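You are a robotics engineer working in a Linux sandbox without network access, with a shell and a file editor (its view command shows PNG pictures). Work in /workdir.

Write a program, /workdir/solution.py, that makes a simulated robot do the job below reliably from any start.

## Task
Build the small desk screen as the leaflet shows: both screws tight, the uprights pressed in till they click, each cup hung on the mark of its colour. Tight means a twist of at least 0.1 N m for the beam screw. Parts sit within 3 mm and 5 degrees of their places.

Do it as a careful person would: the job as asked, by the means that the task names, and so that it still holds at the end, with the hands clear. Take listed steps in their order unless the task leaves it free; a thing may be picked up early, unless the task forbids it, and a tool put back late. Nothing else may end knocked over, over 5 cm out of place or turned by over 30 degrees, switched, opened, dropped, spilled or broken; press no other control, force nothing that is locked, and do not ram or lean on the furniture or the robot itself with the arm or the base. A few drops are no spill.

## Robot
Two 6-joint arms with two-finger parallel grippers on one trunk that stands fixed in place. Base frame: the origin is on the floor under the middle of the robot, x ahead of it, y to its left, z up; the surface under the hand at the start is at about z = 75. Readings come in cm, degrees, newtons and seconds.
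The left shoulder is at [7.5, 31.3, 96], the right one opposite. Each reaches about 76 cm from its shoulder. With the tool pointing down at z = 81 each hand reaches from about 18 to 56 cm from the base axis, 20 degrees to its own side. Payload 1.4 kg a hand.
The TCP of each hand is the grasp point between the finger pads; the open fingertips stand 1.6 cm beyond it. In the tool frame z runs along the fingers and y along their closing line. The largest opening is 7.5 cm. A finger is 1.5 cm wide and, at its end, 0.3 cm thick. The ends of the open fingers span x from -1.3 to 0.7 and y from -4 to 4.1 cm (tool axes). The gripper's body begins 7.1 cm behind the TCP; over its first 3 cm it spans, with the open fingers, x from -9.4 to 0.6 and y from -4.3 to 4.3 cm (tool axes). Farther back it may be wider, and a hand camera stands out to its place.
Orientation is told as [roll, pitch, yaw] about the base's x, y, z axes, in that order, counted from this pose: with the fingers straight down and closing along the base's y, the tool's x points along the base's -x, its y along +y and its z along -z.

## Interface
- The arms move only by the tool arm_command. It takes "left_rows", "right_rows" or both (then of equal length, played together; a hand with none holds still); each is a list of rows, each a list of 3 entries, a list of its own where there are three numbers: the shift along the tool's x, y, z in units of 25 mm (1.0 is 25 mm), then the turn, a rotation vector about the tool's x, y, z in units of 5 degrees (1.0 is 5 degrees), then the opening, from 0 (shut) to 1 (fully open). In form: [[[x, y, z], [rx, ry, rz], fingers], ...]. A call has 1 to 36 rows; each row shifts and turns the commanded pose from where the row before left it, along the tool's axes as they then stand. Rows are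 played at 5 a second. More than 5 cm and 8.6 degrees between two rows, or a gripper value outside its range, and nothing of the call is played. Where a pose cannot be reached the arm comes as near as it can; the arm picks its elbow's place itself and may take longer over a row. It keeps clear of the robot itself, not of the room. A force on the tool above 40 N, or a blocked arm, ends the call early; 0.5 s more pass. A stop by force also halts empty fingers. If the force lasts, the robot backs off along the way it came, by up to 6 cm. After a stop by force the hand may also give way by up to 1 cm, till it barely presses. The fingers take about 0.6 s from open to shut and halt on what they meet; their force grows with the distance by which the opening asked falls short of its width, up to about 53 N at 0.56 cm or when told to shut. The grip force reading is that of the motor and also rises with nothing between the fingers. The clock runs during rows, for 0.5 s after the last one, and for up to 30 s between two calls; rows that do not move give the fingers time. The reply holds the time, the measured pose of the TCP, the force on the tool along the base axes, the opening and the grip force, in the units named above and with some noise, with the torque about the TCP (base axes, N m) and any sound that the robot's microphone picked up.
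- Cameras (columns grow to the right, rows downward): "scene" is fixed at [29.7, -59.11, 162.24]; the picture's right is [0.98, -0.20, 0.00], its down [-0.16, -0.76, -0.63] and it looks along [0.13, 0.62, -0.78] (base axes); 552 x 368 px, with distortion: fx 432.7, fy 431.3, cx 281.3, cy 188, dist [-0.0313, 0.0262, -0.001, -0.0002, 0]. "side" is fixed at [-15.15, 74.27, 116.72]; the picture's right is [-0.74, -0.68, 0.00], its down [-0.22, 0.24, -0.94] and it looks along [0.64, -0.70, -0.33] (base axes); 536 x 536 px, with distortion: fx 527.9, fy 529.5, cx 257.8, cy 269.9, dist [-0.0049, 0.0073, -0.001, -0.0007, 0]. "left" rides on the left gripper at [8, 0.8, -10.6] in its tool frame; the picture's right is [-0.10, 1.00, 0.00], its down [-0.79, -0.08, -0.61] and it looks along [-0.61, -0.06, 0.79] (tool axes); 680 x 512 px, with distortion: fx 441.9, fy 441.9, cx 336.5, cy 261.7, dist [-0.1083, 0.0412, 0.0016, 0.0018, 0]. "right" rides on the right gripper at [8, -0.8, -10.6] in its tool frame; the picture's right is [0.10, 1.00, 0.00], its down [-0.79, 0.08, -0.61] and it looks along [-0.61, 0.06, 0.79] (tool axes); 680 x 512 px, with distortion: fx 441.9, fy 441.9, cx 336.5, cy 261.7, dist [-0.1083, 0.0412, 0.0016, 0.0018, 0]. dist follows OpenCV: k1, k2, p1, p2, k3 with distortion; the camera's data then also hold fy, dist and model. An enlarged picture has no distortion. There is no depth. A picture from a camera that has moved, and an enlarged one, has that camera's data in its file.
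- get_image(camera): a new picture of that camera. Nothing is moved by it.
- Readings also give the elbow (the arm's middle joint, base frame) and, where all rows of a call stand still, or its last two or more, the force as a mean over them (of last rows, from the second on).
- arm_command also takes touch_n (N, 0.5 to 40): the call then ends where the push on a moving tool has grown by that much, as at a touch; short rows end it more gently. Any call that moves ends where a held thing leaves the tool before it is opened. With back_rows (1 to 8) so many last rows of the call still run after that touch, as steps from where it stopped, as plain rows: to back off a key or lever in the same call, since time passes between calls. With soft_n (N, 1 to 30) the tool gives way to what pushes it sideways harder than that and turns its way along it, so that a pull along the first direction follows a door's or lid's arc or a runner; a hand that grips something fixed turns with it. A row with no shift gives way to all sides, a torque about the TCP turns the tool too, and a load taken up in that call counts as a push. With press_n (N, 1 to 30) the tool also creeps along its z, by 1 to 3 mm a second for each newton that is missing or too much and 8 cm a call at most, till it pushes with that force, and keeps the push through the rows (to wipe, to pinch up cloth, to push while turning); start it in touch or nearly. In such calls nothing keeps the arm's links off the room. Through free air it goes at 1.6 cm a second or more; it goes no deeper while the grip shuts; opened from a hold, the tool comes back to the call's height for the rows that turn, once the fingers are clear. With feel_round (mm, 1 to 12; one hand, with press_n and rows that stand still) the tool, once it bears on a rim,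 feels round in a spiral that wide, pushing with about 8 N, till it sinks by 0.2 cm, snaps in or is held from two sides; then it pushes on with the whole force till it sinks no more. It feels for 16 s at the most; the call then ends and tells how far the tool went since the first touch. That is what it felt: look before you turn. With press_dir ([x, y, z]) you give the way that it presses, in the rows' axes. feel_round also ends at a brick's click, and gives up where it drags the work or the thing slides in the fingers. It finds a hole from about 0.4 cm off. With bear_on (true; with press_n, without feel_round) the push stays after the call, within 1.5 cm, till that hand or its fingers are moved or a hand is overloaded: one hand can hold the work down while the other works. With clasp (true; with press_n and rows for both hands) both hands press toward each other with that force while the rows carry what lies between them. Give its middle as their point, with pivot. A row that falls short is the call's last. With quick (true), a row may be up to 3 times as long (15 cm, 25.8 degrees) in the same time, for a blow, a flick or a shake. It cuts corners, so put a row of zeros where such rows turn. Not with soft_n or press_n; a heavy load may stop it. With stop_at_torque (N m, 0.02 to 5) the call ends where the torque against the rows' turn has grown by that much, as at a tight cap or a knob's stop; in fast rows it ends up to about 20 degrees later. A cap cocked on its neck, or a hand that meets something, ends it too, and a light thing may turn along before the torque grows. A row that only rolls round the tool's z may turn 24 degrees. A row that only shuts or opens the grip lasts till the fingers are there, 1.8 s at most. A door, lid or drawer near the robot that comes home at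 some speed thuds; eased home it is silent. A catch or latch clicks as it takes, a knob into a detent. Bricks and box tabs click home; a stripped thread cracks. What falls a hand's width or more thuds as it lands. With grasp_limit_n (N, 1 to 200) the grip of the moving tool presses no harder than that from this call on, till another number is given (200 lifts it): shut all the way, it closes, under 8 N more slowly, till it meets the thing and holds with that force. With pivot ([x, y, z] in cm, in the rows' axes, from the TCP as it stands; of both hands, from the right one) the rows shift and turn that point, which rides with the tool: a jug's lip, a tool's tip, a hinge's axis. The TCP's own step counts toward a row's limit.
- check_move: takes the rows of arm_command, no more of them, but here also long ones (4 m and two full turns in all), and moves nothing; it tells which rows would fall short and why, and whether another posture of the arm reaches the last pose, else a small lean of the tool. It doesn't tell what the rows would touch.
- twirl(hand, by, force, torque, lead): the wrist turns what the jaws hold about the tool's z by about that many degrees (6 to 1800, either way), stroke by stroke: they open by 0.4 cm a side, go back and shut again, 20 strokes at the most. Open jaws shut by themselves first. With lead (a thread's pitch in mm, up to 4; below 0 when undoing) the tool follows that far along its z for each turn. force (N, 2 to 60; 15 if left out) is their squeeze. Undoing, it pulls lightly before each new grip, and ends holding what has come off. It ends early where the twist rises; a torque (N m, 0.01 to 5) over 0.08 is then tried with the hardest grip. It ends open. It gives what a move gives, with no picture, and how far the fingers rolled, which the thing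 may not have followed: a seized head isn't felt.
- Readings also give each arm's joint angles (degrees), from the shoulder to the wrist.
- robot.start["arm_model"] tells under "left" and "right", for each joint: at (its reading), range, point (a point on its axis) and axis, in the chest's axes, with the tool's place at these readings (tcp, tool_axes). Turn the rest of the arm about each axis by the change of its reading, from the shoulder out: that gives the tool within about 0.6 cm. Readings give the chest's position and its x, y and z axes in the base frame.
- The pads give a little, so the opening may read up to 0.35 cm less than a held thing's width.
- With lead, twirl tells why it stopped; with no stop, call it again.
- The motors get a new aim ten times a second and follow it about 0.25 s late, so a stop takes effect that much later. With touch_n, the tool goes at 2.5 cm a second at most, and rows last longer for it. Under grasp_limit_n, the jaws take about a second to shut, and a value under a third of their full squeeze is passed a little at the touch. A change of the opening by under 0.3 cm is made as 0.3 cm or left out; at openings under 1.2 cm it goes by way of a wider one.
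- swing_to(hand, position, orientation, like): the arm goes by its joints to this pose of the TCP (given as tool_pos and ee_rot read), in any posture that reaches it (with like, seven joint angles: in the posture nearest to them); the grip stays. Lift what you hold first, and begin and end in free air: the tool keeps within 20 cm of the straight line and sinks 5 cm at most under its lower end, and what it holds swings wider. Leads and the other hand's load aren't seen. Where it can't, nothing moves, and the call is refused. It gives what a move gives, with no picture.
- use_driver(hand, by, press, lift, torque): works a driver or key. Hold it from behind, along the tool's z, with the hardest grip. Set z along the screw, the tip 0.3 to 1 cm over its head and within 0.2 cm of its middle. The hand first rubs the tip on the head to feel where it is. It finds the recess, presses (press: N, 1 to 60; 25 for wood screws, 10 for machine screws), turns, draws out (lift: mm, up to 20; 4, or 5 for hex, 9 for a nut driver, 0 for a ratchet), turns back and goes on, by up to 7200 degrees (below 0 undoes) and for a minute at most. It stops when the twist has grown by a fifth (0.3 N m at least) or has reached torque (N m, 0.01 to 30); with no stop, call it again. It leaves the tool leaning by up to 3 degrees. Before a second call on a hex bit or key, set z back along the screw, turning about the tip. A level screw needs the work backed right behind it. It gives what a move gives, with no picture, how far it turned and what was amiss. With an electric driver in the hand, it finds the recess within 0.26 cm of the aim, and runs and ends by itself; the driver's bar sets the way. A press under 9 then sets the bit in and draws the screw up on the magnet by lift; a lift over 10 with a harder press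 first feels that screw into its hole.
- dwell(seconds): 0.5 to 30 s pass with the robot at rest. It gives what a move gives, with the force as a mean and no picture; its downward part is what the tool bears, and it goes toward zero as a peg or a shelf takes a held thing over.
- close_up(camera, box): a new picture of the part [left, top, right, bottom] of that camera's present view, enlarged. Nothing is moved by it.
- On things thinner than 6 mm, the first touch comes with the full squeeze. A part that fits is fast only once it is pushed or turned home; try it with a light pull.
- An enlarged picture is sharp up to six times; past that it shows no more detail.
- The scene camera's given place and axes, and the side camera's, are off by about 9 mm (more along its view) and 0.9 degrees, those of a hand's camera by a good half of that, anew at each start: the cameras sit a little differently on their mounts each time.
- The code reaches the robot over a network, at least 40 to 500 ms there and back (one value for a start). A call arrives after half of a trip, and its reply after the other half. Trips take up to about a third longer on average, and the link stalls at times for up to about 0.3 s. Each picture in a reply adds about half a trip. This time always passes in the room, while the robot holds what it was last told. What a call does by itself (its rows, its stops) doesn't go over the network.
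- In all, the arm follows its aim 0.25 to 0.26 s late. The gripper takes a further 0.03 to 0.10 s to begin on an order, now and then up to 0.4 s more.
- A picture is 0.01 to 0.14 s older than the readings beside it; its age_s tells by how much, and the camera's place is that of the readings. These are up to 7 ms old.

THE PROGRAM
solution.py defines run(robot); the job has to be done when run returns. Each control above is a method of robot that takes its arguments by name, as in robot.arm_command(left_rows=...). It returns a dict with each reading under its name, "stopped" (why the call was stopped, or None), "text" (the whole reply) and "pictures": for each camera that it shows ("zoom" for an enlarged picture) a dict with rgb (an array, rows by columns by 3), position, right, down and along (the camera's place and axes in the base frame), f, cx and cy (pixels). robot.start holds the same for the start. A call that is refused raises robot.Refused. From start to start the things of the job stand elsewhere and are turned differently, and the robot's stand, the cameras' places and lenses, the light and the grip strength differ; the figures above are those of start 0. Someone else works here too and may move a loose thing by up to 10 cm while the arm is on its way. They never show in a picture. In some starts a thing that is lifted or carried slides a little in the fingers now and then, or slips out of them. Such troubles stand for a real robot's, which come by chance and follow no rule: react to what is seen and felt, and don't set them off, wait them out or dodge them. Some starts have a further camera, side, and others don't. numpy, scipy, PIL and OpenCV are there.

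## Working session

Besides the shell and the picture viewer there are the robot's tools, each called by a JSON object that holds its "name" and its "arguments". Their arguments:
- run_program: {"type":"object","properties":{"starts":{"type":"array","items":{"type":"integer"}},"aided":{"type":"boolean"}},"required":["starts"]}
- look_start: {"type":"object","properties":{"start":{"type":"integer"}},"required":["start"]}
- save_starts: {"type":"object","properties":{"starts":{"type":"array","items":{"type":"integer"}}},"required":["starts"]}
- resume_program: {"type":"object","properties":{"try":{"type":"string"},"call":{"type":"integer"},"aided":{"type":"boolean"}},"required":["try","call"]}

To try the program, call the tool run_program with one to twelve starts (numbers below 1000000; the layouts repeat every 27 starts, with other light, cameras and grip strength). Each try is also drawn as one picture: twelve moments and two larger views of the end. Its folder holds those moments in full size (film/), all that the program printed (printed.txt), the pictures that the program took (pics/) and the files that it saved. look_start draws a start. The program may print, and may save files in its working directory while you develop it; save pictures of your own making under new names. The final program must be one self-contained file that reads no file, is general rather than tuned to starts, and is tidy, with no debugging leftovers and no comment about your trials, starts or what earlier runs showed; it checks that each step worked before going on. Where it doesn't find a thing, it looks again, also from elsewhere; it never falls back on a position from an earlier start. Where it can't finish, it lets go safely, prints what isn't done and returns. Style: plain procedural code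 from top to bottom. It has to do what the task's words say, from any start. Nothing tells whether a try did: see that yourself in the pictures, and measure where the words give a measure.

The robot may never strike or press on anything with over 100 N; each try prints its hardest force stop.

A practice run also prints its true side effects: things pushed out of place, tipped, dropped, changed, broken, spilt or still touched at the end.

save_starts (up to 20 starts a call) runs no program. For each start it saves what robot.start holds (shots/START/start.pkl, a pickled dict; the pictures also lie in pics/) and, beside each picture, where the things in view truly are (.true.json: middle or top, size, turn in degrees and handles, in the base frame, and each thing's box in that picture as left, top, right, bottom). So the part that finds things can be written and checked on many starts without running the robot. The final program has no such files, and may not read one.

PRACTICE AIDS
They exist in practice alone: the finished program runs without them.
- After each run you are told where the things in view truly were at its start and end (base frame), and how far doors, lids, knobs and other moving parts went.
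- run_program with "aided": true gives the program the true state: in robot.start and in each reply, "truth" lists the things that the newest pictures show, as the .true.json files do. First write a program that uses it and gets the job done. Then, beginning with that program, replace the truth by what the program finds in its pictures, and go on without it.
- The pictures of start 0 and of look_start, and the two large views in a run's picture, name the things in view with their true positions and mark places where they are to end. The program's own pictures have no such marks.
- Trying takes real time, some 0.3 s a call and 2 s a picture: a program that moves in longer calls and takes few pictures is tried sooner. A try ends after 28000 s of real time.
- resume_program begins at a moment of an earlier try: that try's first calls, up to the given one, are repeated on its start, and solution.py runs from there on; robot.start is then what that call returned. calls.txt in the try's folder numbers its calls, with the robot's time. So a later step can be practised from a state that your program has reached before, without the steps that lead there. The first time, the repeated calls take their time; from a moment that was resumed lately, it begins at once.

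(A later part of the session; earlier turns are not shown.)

View /tmp/g.png

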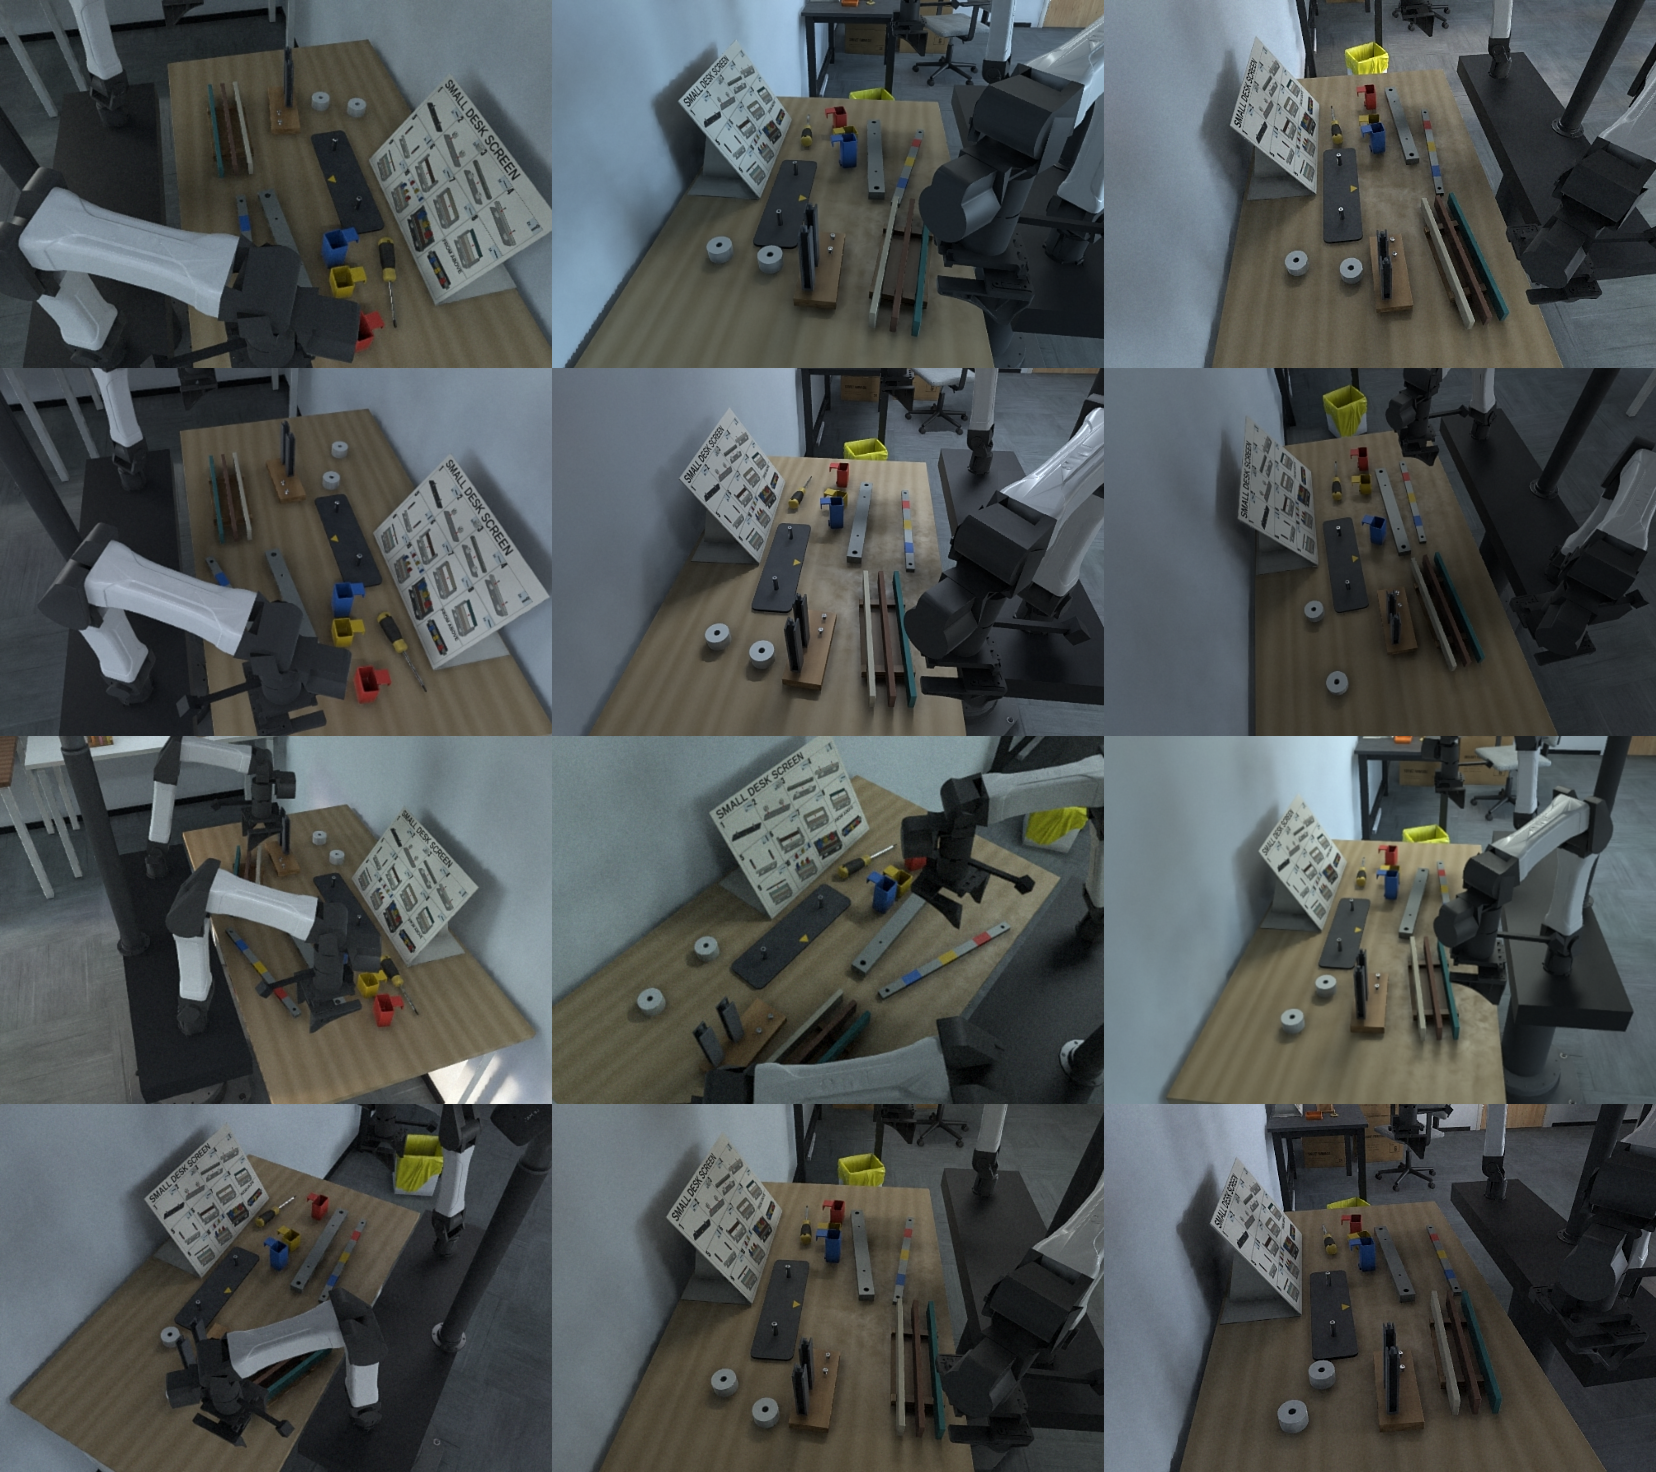

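```bash
cd /workdir; python3 -c "
import json,glob,pickle
from collections import defaultdict
D=defaultdict(list)
for i in range(20):
    seen={}
    for f in glob.glob(f'shots/{i}/pics/*.true.json'):
        for t in json.load(open(f))['things']:
            seen[(t['name'],tuple(t['centre']))]=t
    for (n,c),t in sorted(seen.items()):
        D[n].append((i,c,t['yaw'],t['size']))
    d=pickle.load(open(f'shots/{i}/start.pkl','rb'))
    print(i,list(d['pictures']),d['left_tool_pos'],d['left_ee_rot'],d['right_tool_pos'],d['right_ee_rot'],d['chest position'],d['pictures']['scene']['position'],d['pictures']['left']['rgb'].shape,d['pictures']['left']['f'],d['pictures']['left']['dist'])
for n,v in D.items():
    print(n, set(tuple(x[3]) for x in v))
    print('   ',' | '.join(f'{x[0]}:{x[1][0]},{x[1][1]},{x[1][2]} {x[2]:.0f}' for x in v))
"
```

```text
0 ['scene', 'right', 'left', 'side'] [23.32, 49.28, 101.88] [0.4, 0.6, 0.6] [28.56, -42.48, 100.13] [0.3, 0.6, -0.5] [-0.02, -0.0, 96.0] [ 29.7  -59.11 162.24] (512, 680, 3) 441.9 [-0.1083  0.0412  0.0016  0.0018  0.    ]
1 ['scene', 'right', 'left', 'side'] [24.09, 49.37, 97.78] [0.4, 0.2, 0.3] [28.1, -43.03, 97.84] [0.0, 0.9, -0.6] [-0.01, -0.01, 96.0] [ 40.37  84.14 140.11] (512, 680, 3) 441.9 [-0.1083  0.0412  0.0016  0.0018  0.    ]
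2 ['scene', 'right', 'left', 'side'] [23.68, 49.51, 97.79] [0.1, 0.4, 0.6] [28.51, -42.84, 97.67] [-0.3, 0.8, -0.6] [0.01, -0.01, 96.0] [ 55.11  72.91 152.74] (512, 680, 3) 441.9 [-0.1083  0.0412  0.0016  0.0018  0.    ]
3 ['scene', 'right', 'left', 'side'] [23.69, 49.52, 97.81] [0.2, 0.5, 0.5] [28.36, -42.84, 97.92] [-0.4, 0.7, -0.5] [-0.01, 0.01, 95.99] [ 26.5  -65.69 167.05] (512, 680, 3) 441.9 [-0.1083  0.0412  0.0016  0.0018  0.    ]
4 ['scene', 'right', 'left', 'side'] [23.74, 49.68, 97.84] [0.4, 0.1, 0.5] [28.64, -42.87, 101.68] [-0.4, 0.5, -0.4] [-0.0, -0.01, 96.0] [ 40.56  80.41 146.57] (512, 680, 3) 441.9 [-0.1083  0.0412  0.0016  0.0018  0.    ]
5 ['scene', 'right', 'left', 'side'] [23.14, 48.85, 101.77] [0.8, 0.1, 0.4] [31.74, -10.39, 98.18] [0.0, -0.4, 0.6] [0.0, -0.0, 96.02] [ 59.97  66.38 166.14] (512, 680, 3) 441.9 [-0.1083  0.0412  0.0016  0.0018  0.    ]
6 ['scene', 'right', 'left', 'side'] [33.52, 21.1, 98.05] [0.5, -0.2, -0.5] [28.51, -42.93, 97.75] [-0.6, 0.6, -0.4] [0.0, -0.01, 95.99] [  5.13 -97.63 180.24] (512, 680, 3) 441.9 [-0.1083  0.0412  0.0016  0.0018  0.    ]
7 ['scene', 'right', 'left', 'side'] [23.4, 49.89, 97.74] [0.4, 0.4, 0.6] [26.7, -5.24, 98.14] [0.2, -0.3, 0.7] [-0.0, 0.0, 95.99] [ 11.51  53.55 170.56] (512, 680, 3) 441.9 [-0.1083  0.0412  0.0016  0.0018  0.    ]
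8 ['scene', 'right', 'left', 'side'] [23.25, 49.86, 97.82] [0.3, 0.6, 0.5] [28.51, -42.27, 97.61] [-0.1, 1.1, -0.4] [-0.0, -0.01, 96.01] [ 35.32 119.86 163.23] (512, 680, 3) 441.9 [-0.1083  0.0412  0.0016  0.0018  0.    ]
9 ['scene', 'right', 'left', 'side'] [23.76, 49.3, 97.83] [0.2, 0.8, 0.7] [28.15, -43.05, 101.27] [-0.1, 1.1, -0.5] [-0.02, 0.02, 96.01] [  0.33  77.5  191.86] (512, 680, 3) 441.9 [-0.1083  0.0412  0.0016  0.0018  0.    ]
10 ['scene', 'right', 'left', 'side'] [22.33, 50.66, 97.99] [0.2, -0.1, 0.5] [29.21, -41.14, 97.85] [-0.2, 1.1, -0.5] [0.01, -0.01, 96.0] [ 42.15  80.96 152.04] (512, 680, 3) 441.9 [-0.1083  0.0412  0.0016  0.0018  0.    ]
11 ['scene', 'right', 'left', 'side'] [23.58, 49.26, 97.74] [0.4, 0.1, 0.4] [28.56, -42.89, 97.74] [-0.5, 0.6, -0.5] [0.0, 0.0, 95.99] [ 61.48  86.36 138.95] (512, 680, 3) 441.9 [-0.1083  0.0412  0.0016  0.0018  0.    ]
12 ['scene', 'right', 'left', 'side'] [23.82, 49.26, 97.77] [-0.1, 0.5, 0.6] [31.22, -11.73, 98.18] [0.0, -0.3, 0.5] [0.02, -0.0, 95.99] [ 40.36  72.32 164.91] (512, 680, 3) 441.9 [-0.1083  0.0412  0.0016  0.0018  0.    ]
13 ['scene', 'right', 'left', 'side'] [23.51, 49.71, 97.83] [0.4, 0.5, 0.4] [28.64, -42.77, 97.63] [-0.5, 0.6, -0.5] [0.01, -0.0, 96.01] [ 48.76  82.18 146.  ] (512, 680, 3) 441.9 [-0.1083  0.0412  0.0016  0.0018  0.    ]
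14 ['scene', 'right', 'left', 'side'] [23.51, 49.53, 97.78] [0.2, 0.7, 0.6] [28.34, -42.76, 97.85] [-0.3, 1.0, -0.6] [0.0, 0.0, 95.99] [ 63.27  70.77 153.09] (512, 680, 3) 441.9 [-0.1083  0.0412  0.0016  0.0018  0.    ]
15 ['scene', 'right', 'left', 'side'] [31.55, 23.91, 98.04] [0.2, -0.2, -0.2] [28.06, -42.91, 97.66] [0.0, 1.3, -0.4] [0.0, -0.0, 95.99] [ 42.36  79.2  152.13] (512, 680, 3) 441.9 [-0.1083  0.0412  0.0016  0.0018  0.    ]
16 ['scene', 'right', 'left', 'side'] [32.97, 22.04, 98.05] [0.2, -0.3, -0.4] [26.46, -7.25, 98.02] [-0.5, -0.6, 0.5] [0.01, 0.0, 96.0] [  -6.06 -138.77  184.43] (512, 680, 3) 441.9 [-0.1083  0.0412  0.0016  0.0018  0.    ]
17 ['scene', 'right', 'left', 'side'] [23.31, 49.23, 102.23] [0.3, 0.8, 0.4] [31.81, -10.08, 98.17] [-0.1, -0.4, 0.6] [-0.0, 0.01, 95.98] [ 56.64 113.52 170.24] (512, 680, 3) 441.9 [-0.1083  0.0412  0.0016  0.0018  0.    ]
18 ['scene', 'right', 'left', 'side'] [24.06, 48.78, 102.51] [0.4, 0.0, 0.4] [28.2, -43.49, 97.94] [-0.1, 1.1, -0.5] [-0.02, 0.01, 96.0] [ 63.38  66.47 163.9 ] (512, 680, 3) 441.9 [-0.1083  0.0412  0.0016  0.0018  0.    ]
19 ['scene', 'right', 'left', 'side'] [23.39, 49.24, 102.29] [0.4, 0.5, 0.4] [31.71, -10.15, 98.13] [0.2, -0.3, 0.6] [0.0, -0.0, 96.01] [ -8.81 125.37 208.08] (512, 680, 3) 441.9 [-0.1083  0.0412  0.0016  0.0018  0.    ]
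beam screw {(1.1, 1.1, 2.4)}
    0:49.0,28.5,77.2 172 | 0:49.5,32.5,77.2 172 | 1:48.8,22.0,77.2 179 | 1:48.8,26.0,77.2 179 | 2:49.5,26.5,77.2 180 | 2:49.5,30.5,77.2 180 | 4:48.2,26.3,77.2 176 | 4:48.5,30.3,77.2 176 | 5:48.2,22.4,77.2 178 | 5:48.4,26.4,77.2 178 | 6:48.3,30.5,77.2 177 | 6:48.5,34.5,77.2 177 | 7:48.8,31.4,77.2 -175 | 7:49.2,27.4,77.2 -175 | 8:49.0,32.7,77.2 -177 | 8:49.2,28.7,77.2 -177 | 10:48.4,28.7,77.2 177 | 10:48.6,32.7,77.2 177 | 11:48.5,31.4,77.2 176 | 12:49.0,25.6,77.2 -180 | 12:49.0,29.6,77.2 -180 | 13:48.7,31.4,77.2 176 | 13:49.0,35.4,77.2 176 | 14:49.5,31.1,77.2 -179 | 14:49.6,27.1,77.2 -179 | 15:48.8,20.3,77.2 -179 | 15:48.8,24.3,77.2 -179 | 16:49.5,17.7,77.2 179 | 16:49.5,21.7,77.2 179 | 17:49.4,27.3,77.2 177 | 17:49.6,31.3,77.2 177 | 18:49.8,34.3,77.2 -177 | 18:50.1,30.3,77.2 -177 | 19:50.4,31.2,77.2 -172 | 19:51.0,27.2,77.2 -172
clip cup {(5.0, 6.7, 5.4)}
    0:52.9,-22.1,77.7 -92 | 1:49.7,-20.4,77.7 -70 | 2:51.2,-18.2,77.7 -94 | 3:52.4,-22.7,77.7 -96 | 4:50.3,-20.8,77.7 -109 | 5:50.9,-22.3,77.7 -99 | 6:54.7,-26.7,77.7 -89 | 7:51.2,-20.9,77.7 -92 | 8:51.4,-22.8,77.7 -89 | 9:52.2,-17.8,77.7 -103 | 10:51.9,-15.7,77.7 -92 | 11:51.1,-21.3,77.7 -76 | 12:53.0,-22.3,77.7 -90 | 13:50.2,-21.1,77.7 -98 | 14:53.9,-22.1,77.7 -106 | 15:53.6,-20.7,77.7 -78 | 16:51.0,-24.4,77.7 -105 | 17:49.2,-14.7,77.7 -108 | 18:51.2,-25.1,77.7 -108 | 19:51.5,-21.4,77.7 -105
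felt slat {(33.4, 1.2, 4.4)}
    0:30.9,30.0,77.8 -92 | 0:34.7,29.9,77.8 -92 | 0:38.5,29.8,77.8 -92 | 1:29.8,26.8,77.8 -98 | 1:33.6,26.3,77.8 -98 | 1:37.4,25.8,77.8 -98 | 2:30.4,31.6,77.8 -83 | 2:34.2,32.0,77.8 -83 | 2:38.0,32.5,77.8 -83 | 3:27.7,28.4,77.8 -91 | 3:31.5,28.3,77.8 -91 | 3:35.3,28.2,77.8 -91 | 4:30.5,28.5,77.8 -85 | 4:34.3,28.8,77.8 -85 | 4:38.1,29.1,77.8 -85 | 5:32.6,29.1,77.8 -86 | 5:36.4,29.4,77.8 -86 | 5:40.1,29.7,77.8 -86 | 6:30.6,28.8,77.8 -109 | 6:34.3,27.6,77.8 -109 | 6:37.9,26.4,77.8 -109 | 7:34.1,30.8,77.8 -92 | 7:37.9,30.7,77.8 -92 | 7:41.7,30.5,77.8 -92 | 8:31.5,29.4,77.8 -82 | 8:35.3,30.0,77.8 -82 | 8:39.1,30.5,77.8 -82 | 9:28.3,28.1,77.8 -111 | 9:31.8,26.7,77.8 -111 | 9:35.4,25.4,77.8 -111 | 10:24.9,28.6,77.8 -91 | 10:28.7,28.5,77.8 -91 | 10:32.5,28.4,77.8 -91 | 11:31.0,27.0,77.8 -98 | 11:34.8,26.5,77.8 -98 | 11:38.5,26.0,77.8 -98 | 12:33.4,30.0,77.8 -84 | 12:37.2,30.4,77.8 -84 | 12:40.9,30.8,77.8 -84 | 13:27.5,26.7,77.8 -78 | 13:31.2,27.5,77.8 -78 | 13:34.9,28.2,77.8 -78 | 14:28.7,28.0,77.8 -85 | 14:32.5,28.3,77.8 -85 | 14:36.3,28.7,77.8 -85 | 15:31.2,32.2,77.8 -88 | 15:35.0,32.4,77.8 -88 | 15:38.8,32.5,77.8 -88 | 16:31.0,28.9,77.8 -96 | 16:34.8,28.6,77.8 -96 | 16:38.6,28.2,77.8 -96 | 17:27.0,28.4,77.8 -109 | 17:30.6,27.1,77.8 -109 | 17:34.2,25.9,77.8 -109 | 18:30.2,27.3,77.8 -79 | 18:33.9,28.1,77.8 -79 | 18:37.7,28.8,77.8 -79 | 19:28.7,26.1,77.8 -89 | 19:32.5,26.2,77.8 -89 | 19:36.3,26.3,77.8 -89
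grooved upright {(2.8, 2.1, 17.1)}
    0:53.0,35.5,84.5 -98 | 0:53.8,41.5,84.5 -98 | 1:51.8,29.5,84.5 -91 | 1:51.9,35.5,84.5 -91 | 2:52.5,34.0,84.5 -90 | 2:52.5,40.0,84.5 -90 | 3:50.9,39.7,84.5 -87 | 3:51.2,33.7,84.5 -87 | 4:51.7,33.6,84.5 -94 | 4:52.1,39.5,84.5 -94 | 5:51.5,29.7,84.5 -92 | 5:51.8,35.7,84.5 -92 | 6:51.7,37.9,84.5 -93 | 6:52.0,43.8,84.5 -93 | 7:51.0,41.2,84.5 -85 | 7:51.5,35.2,84.5 -85 | 8:51.4,42.4,84.5 -87 | 8:51.7,36.4,84.5 -87 | 9:52.1,36.3,84.5 -90 | 9:52.2,30.3,84.5 -90 | 10:51.8,36.0,84.5 -93 | 10:52.2,42.0,84.5 -93 | 11:51.8,34.7,84.5 -94 | 11:52.3,40.7,84.5 -94 | 12:51.9,33.1,84.5 -90 | 12:51.9,39.1,84.5 -90 | 13:52.2,38.7,84.5 -94 | 13:52.6,44.7,84.5 -94 | 14:52.4,40.7,84.5 -89 | 14:52.5,34.7,84.5 -89 | 15:51.6,33.9,84.5 -89 | 15:51.7,27.9,84.5 -89 | 16:52.6,25.2,84.5 -91 | 16:52.6,31.2,84.5 -91 | 17:52.8,34.6,84.5 -93 | 17:53.2,40.6,84.5 -93 | 18:52.3,44.0,84.5 -87 | 18:52.6,38.0,84.5 -87 | 19:52.1,41.0,84.5 -82 | 19:52.9,35.1,84.5 -82
note cup {(5.8, 6.3, 6.9)}
    0:52.6,-33.1,78.4 -83 | 1:53.5,-29.9,78.4 -74 | 2:51.1,-32.6,78.4 -89 | 3:53.6,-36.1,78.4 -95 | 4:50.4,-35.5,78.4 -93 | 5:49.6,-34.7,78.4 -98 | 6:54.4,-36.3,78.4 -102 | 7:52.8,-32.0,78.4 -116 | 8:53.6,-34.5,78.4 -97 | 9:50.7,-35.5,78.4 -93 | 10:51.4,-25.3,78.4 -98 | 11:52.6,-30.2,78.4 -98 | 12:53.8,-35.0,78.4 -99 | 13:49.9,-30.6,78.4 -83 | 14:57.1,-37.0,78.4 -114 | 15:53.0,-31.2,78.4 -93 | 16:51.4,-34.6,78.4 -108 | 17:54.2,-32.9,78.4 -82 | 18:50.5,-35.2,78.4 -103 | 19:53.5,-30.9,78.4 -108
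pen cup {(4.6, 6.7, 8.9)}
    0:53.1,-14.9,79.4 -84 | 1:49.2,-10.2,79.4 -74 | 2:50.9,-9.2,79.4 -81 | 3:54.5,-15.1,79.4 -96 | 4:50.4,-11.6,79.4 -80 | 5:50.5,-0.1,79.4 -121 | 6:51.2,-13.7,79.4 -81 | 7:51.3,-13.9,79.4 -88 | 8:51.3,-13.6,79.4 -94 | 9:51.7,-8.7,79.4 -99 | 10:51.4,-7.8,79.4 -93 | 11:51.5,-11.2,79.4 -85 | 12:51.4,-14.1,79.4 -92 | 13:49.0,-11.3,79.4 -91 | 14:52.7,-13.7,79.4 -87 | 15:51.1,-12.7,79.4 -88 | 16:51.5,-13.1,79.4 -92 | 17:50.7,-4.4,79.4 -117 | 18:49.1,-12.6,79.4 -91 | 19:50.7,-10.7,79.4 -89
round spacer {(5.2, 5.2, 3.0)}
    0:63.0,36.4,76.5 -167 | 0:72.6,31.4,76.5 -164 | 1:61.0,28.6,76.5 -175 | 1:72.4,26.9,76.5 -145 | 2:59.9,32.9,76.5 162 | 2:72.6,29.4,76.5 -151 | 3:63.5,29.6,76.5 176 | 3:70.5,43.6,76.5 -171 | 4:60.2,36.7,76.5 161 | 4:71.1,33.2,76.5 -178 | 5:68.2,43.5,76.5 163 | 5:71.9,22.7,76.5 170 | 6:67.5,44.7,76.5 146 | 6:68.9,31.1,76.5 177 | 7:72.2,41.3,76.5 -168 | 7:73.5,24.2,76.5 179 | 8:62.2,32.3,76.5 158 | 8:67.6,44.8,76.5 157 | 9:51.4,44.0,76.5 169 | 9:63.3,30.6,76.5 -169 | 10:59.8,42.7,76.5 -166 | 10:70.0,36.5,76.5 -168 | 11:64.5,29.2,76.5 -155 | 11:70.2,38.6,76.5 154 | 12:66.7,27.7,76.5 164 | 12:73.8,41.6,76.5 163 | 13:64.5,40.9,76.5 165 | 13:74.1,32.4,76.5 169 | 14:61.0,40.1,76.5 -153 | 14:73.2,26.6,76.5 160 | 15:63.8,44.2,76.5 -175 | 15:74.0,30.7,76.5 153 | 16:68.4,44.8,76.5 -141 | 16:71.0,28.8,76.5 -161 | 17:64.2,30.8,76.5 153 | 17:68.7,42.3,76.5 -156 | 18:63.0,44.7,76.5 178 | 18:64.9,29.8,76.5 156 | 19:65.4,29.1,76.5 168 | 19:72.6,40.0,76.5 164
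screen foot {(34.0, 10.0, 4.8)}
    0:61.5,7.0,77.4 -90 | 1:61.5,7.0,77.4 -90 | 2:61.5,7.0,77.4 -90 | 3:61.5,7.0,77.4 -90 | 4:61.5,7.0,77.4 -90 | 5:61.5,7.0,77.4 -90 | 6:61.5,7.0,77.4 -90 | 7:61.5,7.0,77.4 -90 | 8:61.5,7.0,77.4 -90 | 9:62.0,8.5,77.4 -90 | 10:61.5,12.0,77.4 -90 | 11:61.5,7.0,77.4 -90 | 12:61.6,5.2,77.4 -91 | 13:61.5,7.0,77.4 -90 | 14:61.9,8.7,77.4 -91 | 15:61.5,7.0,77.4 -90 | 16:61.9,6.3,77.4 -90 | 17:61.4,5.8,77.4 -90 | 18:61.5,7.0,77.4 -90 | 19:61.9,6.3,77.4 -89
short beam {(38.0, 4.0, 2.4)}
    0:42.4,-13.1,76.2 -84 | 1:40.6,-14.1,76.2 -87 | 2:40.9,-20.2,76.2 -86 | 3:42.0,-13.4,76.2 -84 | 4:41.7,-14.0,76.2 -93 | 5:42.7,-10.3,76.2 -89 | 6:42.4,-12.0,76.2 -87 | 7:43.4,-13.0,76.2 -88 | 8:42.0,-9.9,76.2 -95 | 9:41.6,-20.5,76.2 -87 | 10:42.2,-10.3,76.2 -84 | 11:42.8,-12.4,76.2 -88 | 12:42.0,-12.8,76.2 -83 | 13:40.5,-15.9,76.2 -88 | 14:41.8,-16.1,76.2 -87 | 15:42.8,-14.5,76.2 -86 | 16:42.8,-21.6,76.2 -92 | 17:41.3,-18.4,76.2 -89 | 18:41.6,-19.8,76.2 -91 | 19:43.4,-9.4,76.2 -89
slat rest {(20.0, 11.0, 2.0)}
    0:34.7,29.9,76.0 -92 | 1:33.6,26.3,76.0 -98 | 2:34.2,32.0,76.0 -83 | 3:31.5,28.3,76.0 -91 | 4:34.3,28.8,76.0 -85 | 5:36.4,29.4,76.0 -86 | 6:34.3,27.6,76.0 -109 | 7:37.9,30.7,76.0 -92 | 8:35.3,30.0,76.0 -82 | 9:31.8,26.7,76.0 -111 | 10:28.7,28.5,76.0 -91 | 11:34.8,26.5,76.0 -98 | 12:37.2,30.4,76.0 -84 | 13:31.2,27.5,76.0 -78 | 14:32.5,28.3,76.0 -85 | 15:35.0,32.4,76.0 -88 | 16:34.8,28.6,76.0 -96 | 17:30.6,27.1,76.0 -109 | 18:33.9,28.1,76.0 -79 | 19:32.5,26.2,76.0 -89
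top rail {(38.0, 2.2, 1.4)}
    0:33.5,-12.7,75.7 -92 | 1:30.8,-11.2,75.7 -103 | 2:32.9,-6.9,75.7 -94 | 3:29.0,-10.8,75.7 -72 | 4:27.7,-11.8,75.7 -90 | 5:34.7,-13.5,75.7 -93 | 6:27.6,-10.6,75.7 -75 | 7:28.7,-10.3,75.7 -109 | 8:32.8,-17.3,75.7 -84 | 9:33.2,-20.3,75.7 -86 | 10:29.6,-9.2,75.7 -98 | 11:27.8,-12.6,75.7 -93 | 12:27.0,-11.4,75.7 -96 | 13:32.3,-11.0,75.7 -84 | 14:29.5,-11.3,75.7 -89 | 15:29.2,-11.6,75.7 -100 | 16:31.2,-14.3,75.7 -101 | 17:28.8,-13.9,75.7 -73 | 18:33.1,-17.2,75.7 -99 | 19:32.8,-13.0,75.7 -105
cross screwdriver {(20.4, 3.4, 3.1)}
    3:63.9,-29.4,76.5 -81
fittings block {(18.5, 8.0, 2.2)}
    3:49.7,33.4,76.1 -87 | 9:50.7,30.0,76.1 -90 | 11:50.3,34.5,76.1 -94
```

```bash
cd /workdir; cat > solution.py <<'EOF'
import numpy as np
def run(robot):
    r=robot.close_up(camera="scene", box=[150,0,330,190])
    print(r['text']); print({k:v for k,v in r['pictures']['zoom'].items() if k!='rgb'}, r['pictures']['zoom']['rgb'].shape)
    r=robot.close_up(camera="scene", box=[155,10,255,110])
    r=robot.close_up(camera="scene", box=[220,0,320,100])
    r=robot.close_up(camera="scene", box=[175,80,275,180])
    r=robot.close_up(camera="scene", box=[230,50,330,150])
    r=robot.close_up(camera="scene", box=[170,140,310,260])
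    r=robot.close_up(camera="scene", box=[130,240,250,350])
    r=robot.close_up(camera="scene", box=[270,90,400,200])
    print([a for a in dir(robot) if not a.startswith('_')])
EOF
```

```text
(no output)
```

{"name": "run_program", "arguments": {"starts": [7], "aided": true}}

```text
start 7: the program ran to its end; ended at 3 s after 8 calls; force stops 0; side effects: none; picture: runs/002_start7/film.png
truly, at the start (base frame, cm): screen foot middle [61.5, 7.0, 77.4], turned -90.0 degrees; round spacer middle [73.5, 24.2, 76.5], turned 179.0 degrees; round spacer middle [72.2, 41.3, 76.5], turned -168.0 degrees; short beam middle [43.4, -13.0, 76.2], turned -88.0 degrees; felt slat middle [37.9, 30.7, 77.8], turned -92.0 degrees; felt slat middle [41.7, 30.5, 77.8], turned -92.0 degrees; felt slat middle [34.1, 30.8, 77.8], turned -92.0 degrees; top rail middle [28.7, -10.3, 75.7], turned -109.0 degrees; pen cup middle [51.3, -13.9, 79.4], turned -88.0 degrees; clip cup middle [51.2, -20.9, 77.7], turned -92.0 degrees; note cup middle [52.8, -32.0, 78.4], turned -116.0 degrees; beam screw middle [48.8, 31.4, 77.2], turned -175.0 degrees; grooved upright middle [51.0, 41.2, 84.5], turned -85.0 degrees; beam screw middle [49.2, 27.4, 77.2], turned -175.0 degrees; grooved upright middle [51.5, 35.2, 84.5], turned -85.0 degrees; slat rest middle [37.9, 30.7, 76.0], turned -92.0 degrees
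truly, at the end (base frame, cm): screen foot middle [61.5, 7.0, 77.4], turned -90.0 degrees; round spacer middle [73.5, 24.2, 76.5], turned 179.0 degrees; round spacer middle [72.2, 41.3, 76.5], turned -168.0 degrees; short beam middle [43.4, -13.0, 76.2], turned -88.0 degrees; felt slat middle [37.9, 30.7, 77.8], turned -92.0 degrees; felt slat middle [41.7, 30.5, 77.8], turned -92.0 degrees; felt slat middle [34.1, 30.8, 77.8], turned -92.0 degrees; top rail middle [28.7, -10.3, 75.7], turned -109.0 degrees; pen cup middle [51.3, -13.9, 79.4], turned -88.0 degrees; clip cup middle [51.2, -20.9, 77.7], turned -92.0 degrees; note cup middle [52.8, -32.0, 78.4], turned -116.0 degrees; beam screw middle [48.8, 31.4, 77.2], turned -175.0 degrees; grooved upright middle [51.0, 41.2, 84.5], turned -85.0 degrees; beam screw middle [49.2, 27.4, 77.2], turned -175.0 degrees; grooved upright middle [51.5, 35.2, 84.5], turned -85.0 degrees; slat rest middle [37.9, 30.7, 76.0], turned -92.0 degrees
1.94 times; it has an f, cx and cy of its own
{'position': array([ 11.51,  53.55, 170.56]), 'right': array([-0.7675, -0.641 ,  0.    ]), 'down': array([-0.5092,  0.6097, -0.6074]), 'along': array([ 0.3894, -0.4662, -0.7944]), 'f': 940.6, 'cx': 356.6, 'cy': 368.2, 'age_s': 0.027} (372, 552, 3)
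['Refused', 'start']
```

```bash
cd /workdir; ls -R runs/002_start7; cat runs/002_start7/calls.txt; cat runs/002_start7/printed.txt
```

```text
runs/002_start7:
calls.txt
film
film.png
pics
printed.txt
solution.py

runs/002_start7/film:
00_0s.png
01_0s.png
02_0s.png
03_0s.png
04_0s.png
05_0s.png
06_3s.png
07_3s.png
08_3s.png
09_3s.png
10_3s.png
11_3s.png

runs/002_start7/pics:
000_left.json
000_left.png
000_right.json
000_right.png
000_scene.json
000_scene.png
000_side.json
000_side.png
001_zoom.json
001_zoom.png
002_zoom.json
002_zoom.png
003_zoom.json
003_zoom.png
004_zoom.json
004_zoom.png
005_zoom.json
005_zoom.png
006_zoom.json
006_zoom.png
007_zoom.json
007_zoom.png
008_zoom.json
008_zoom.png
1 0.2 s close_up
2 0.5 s close_up
3 0.9 s close_up
4 1.2 s close_up
5 1.5 s close_up
6 1.9 s close_up
7 2.2 s close_up
8 2.5 s close_up
1.94 times; it has an f, cx and cy of its own
{'position': array([ 11.51,  53.55, 170.56]), 'right': array([-0.7675, -0.641 ,  0.    ]), 'down': array([-0.5092,  0.6097, -0.6074]), 'along': array([ 0.3894, -0.4662, -0.7944]), 'f': 940.6, 'cx': 356.6, 'cy': 368.2, 'age_s': 0.027} (372, 552, 3)
['Refused', 'start']
```

View /workdir/runs/002_start7/film.png

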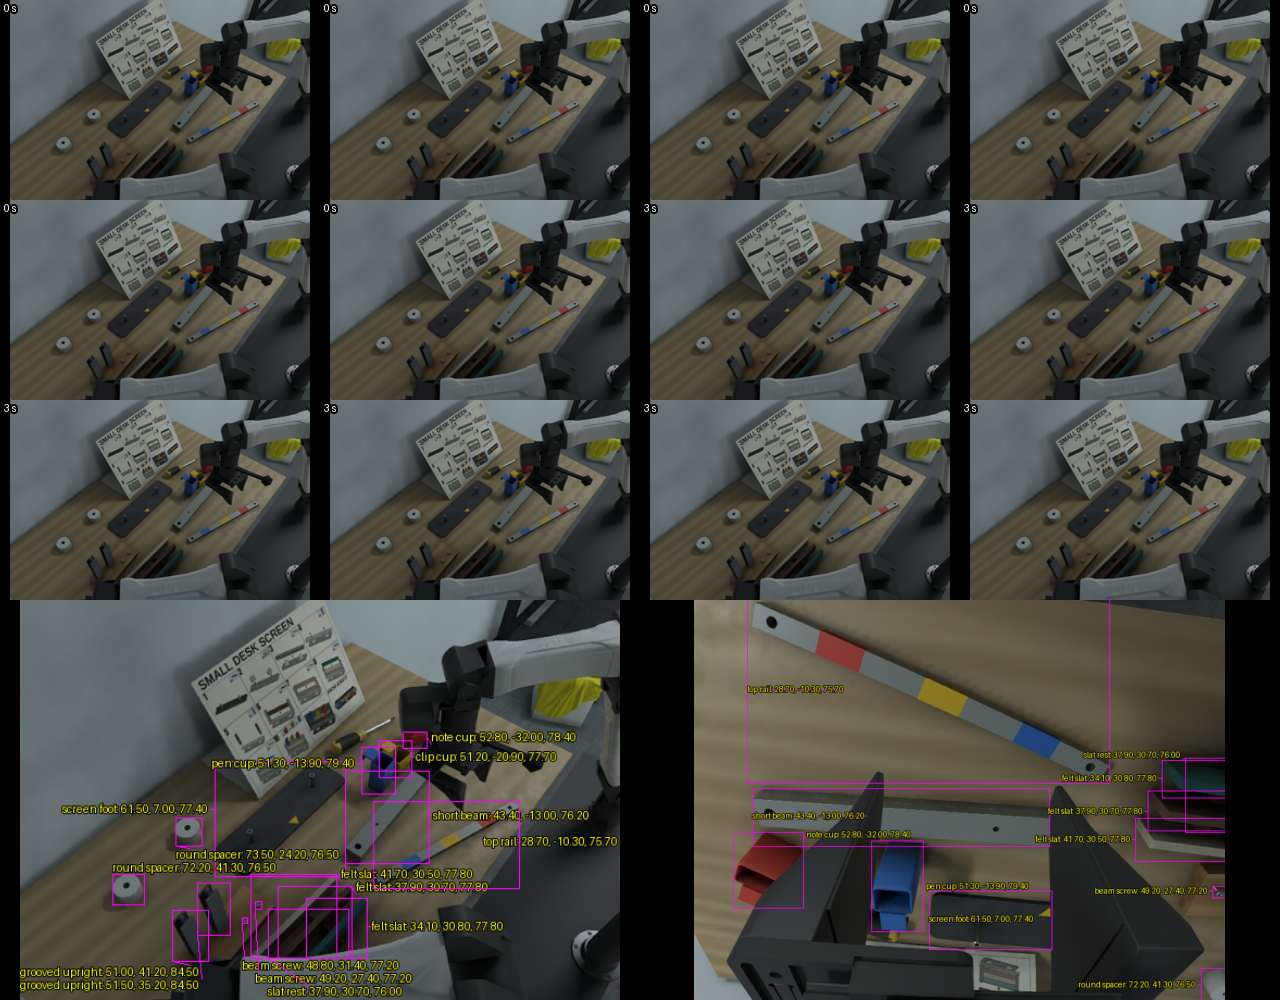

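```bash
cd /workdir/runs/002_start7/pics; python3 -c "
import cv2, numpy as np
ims=[cv2.resize(cv2.imread(f'00{i}_zoom.png'),(828,558),interpolation=cv2.INTER_CUBIC) for i in range(1,9)]
cv2.imwrite('/tmp/g.png',np.vstack([np.hstack(ims[1:3]),np.hstack(ims[3:5])]))
cv2.imwrite('/tmp/g2.png',np.vstack([np.hstack([ims[0],ims[5]]),np.hstack(ims[6:8])]))
"
```

```text
(no output)
```

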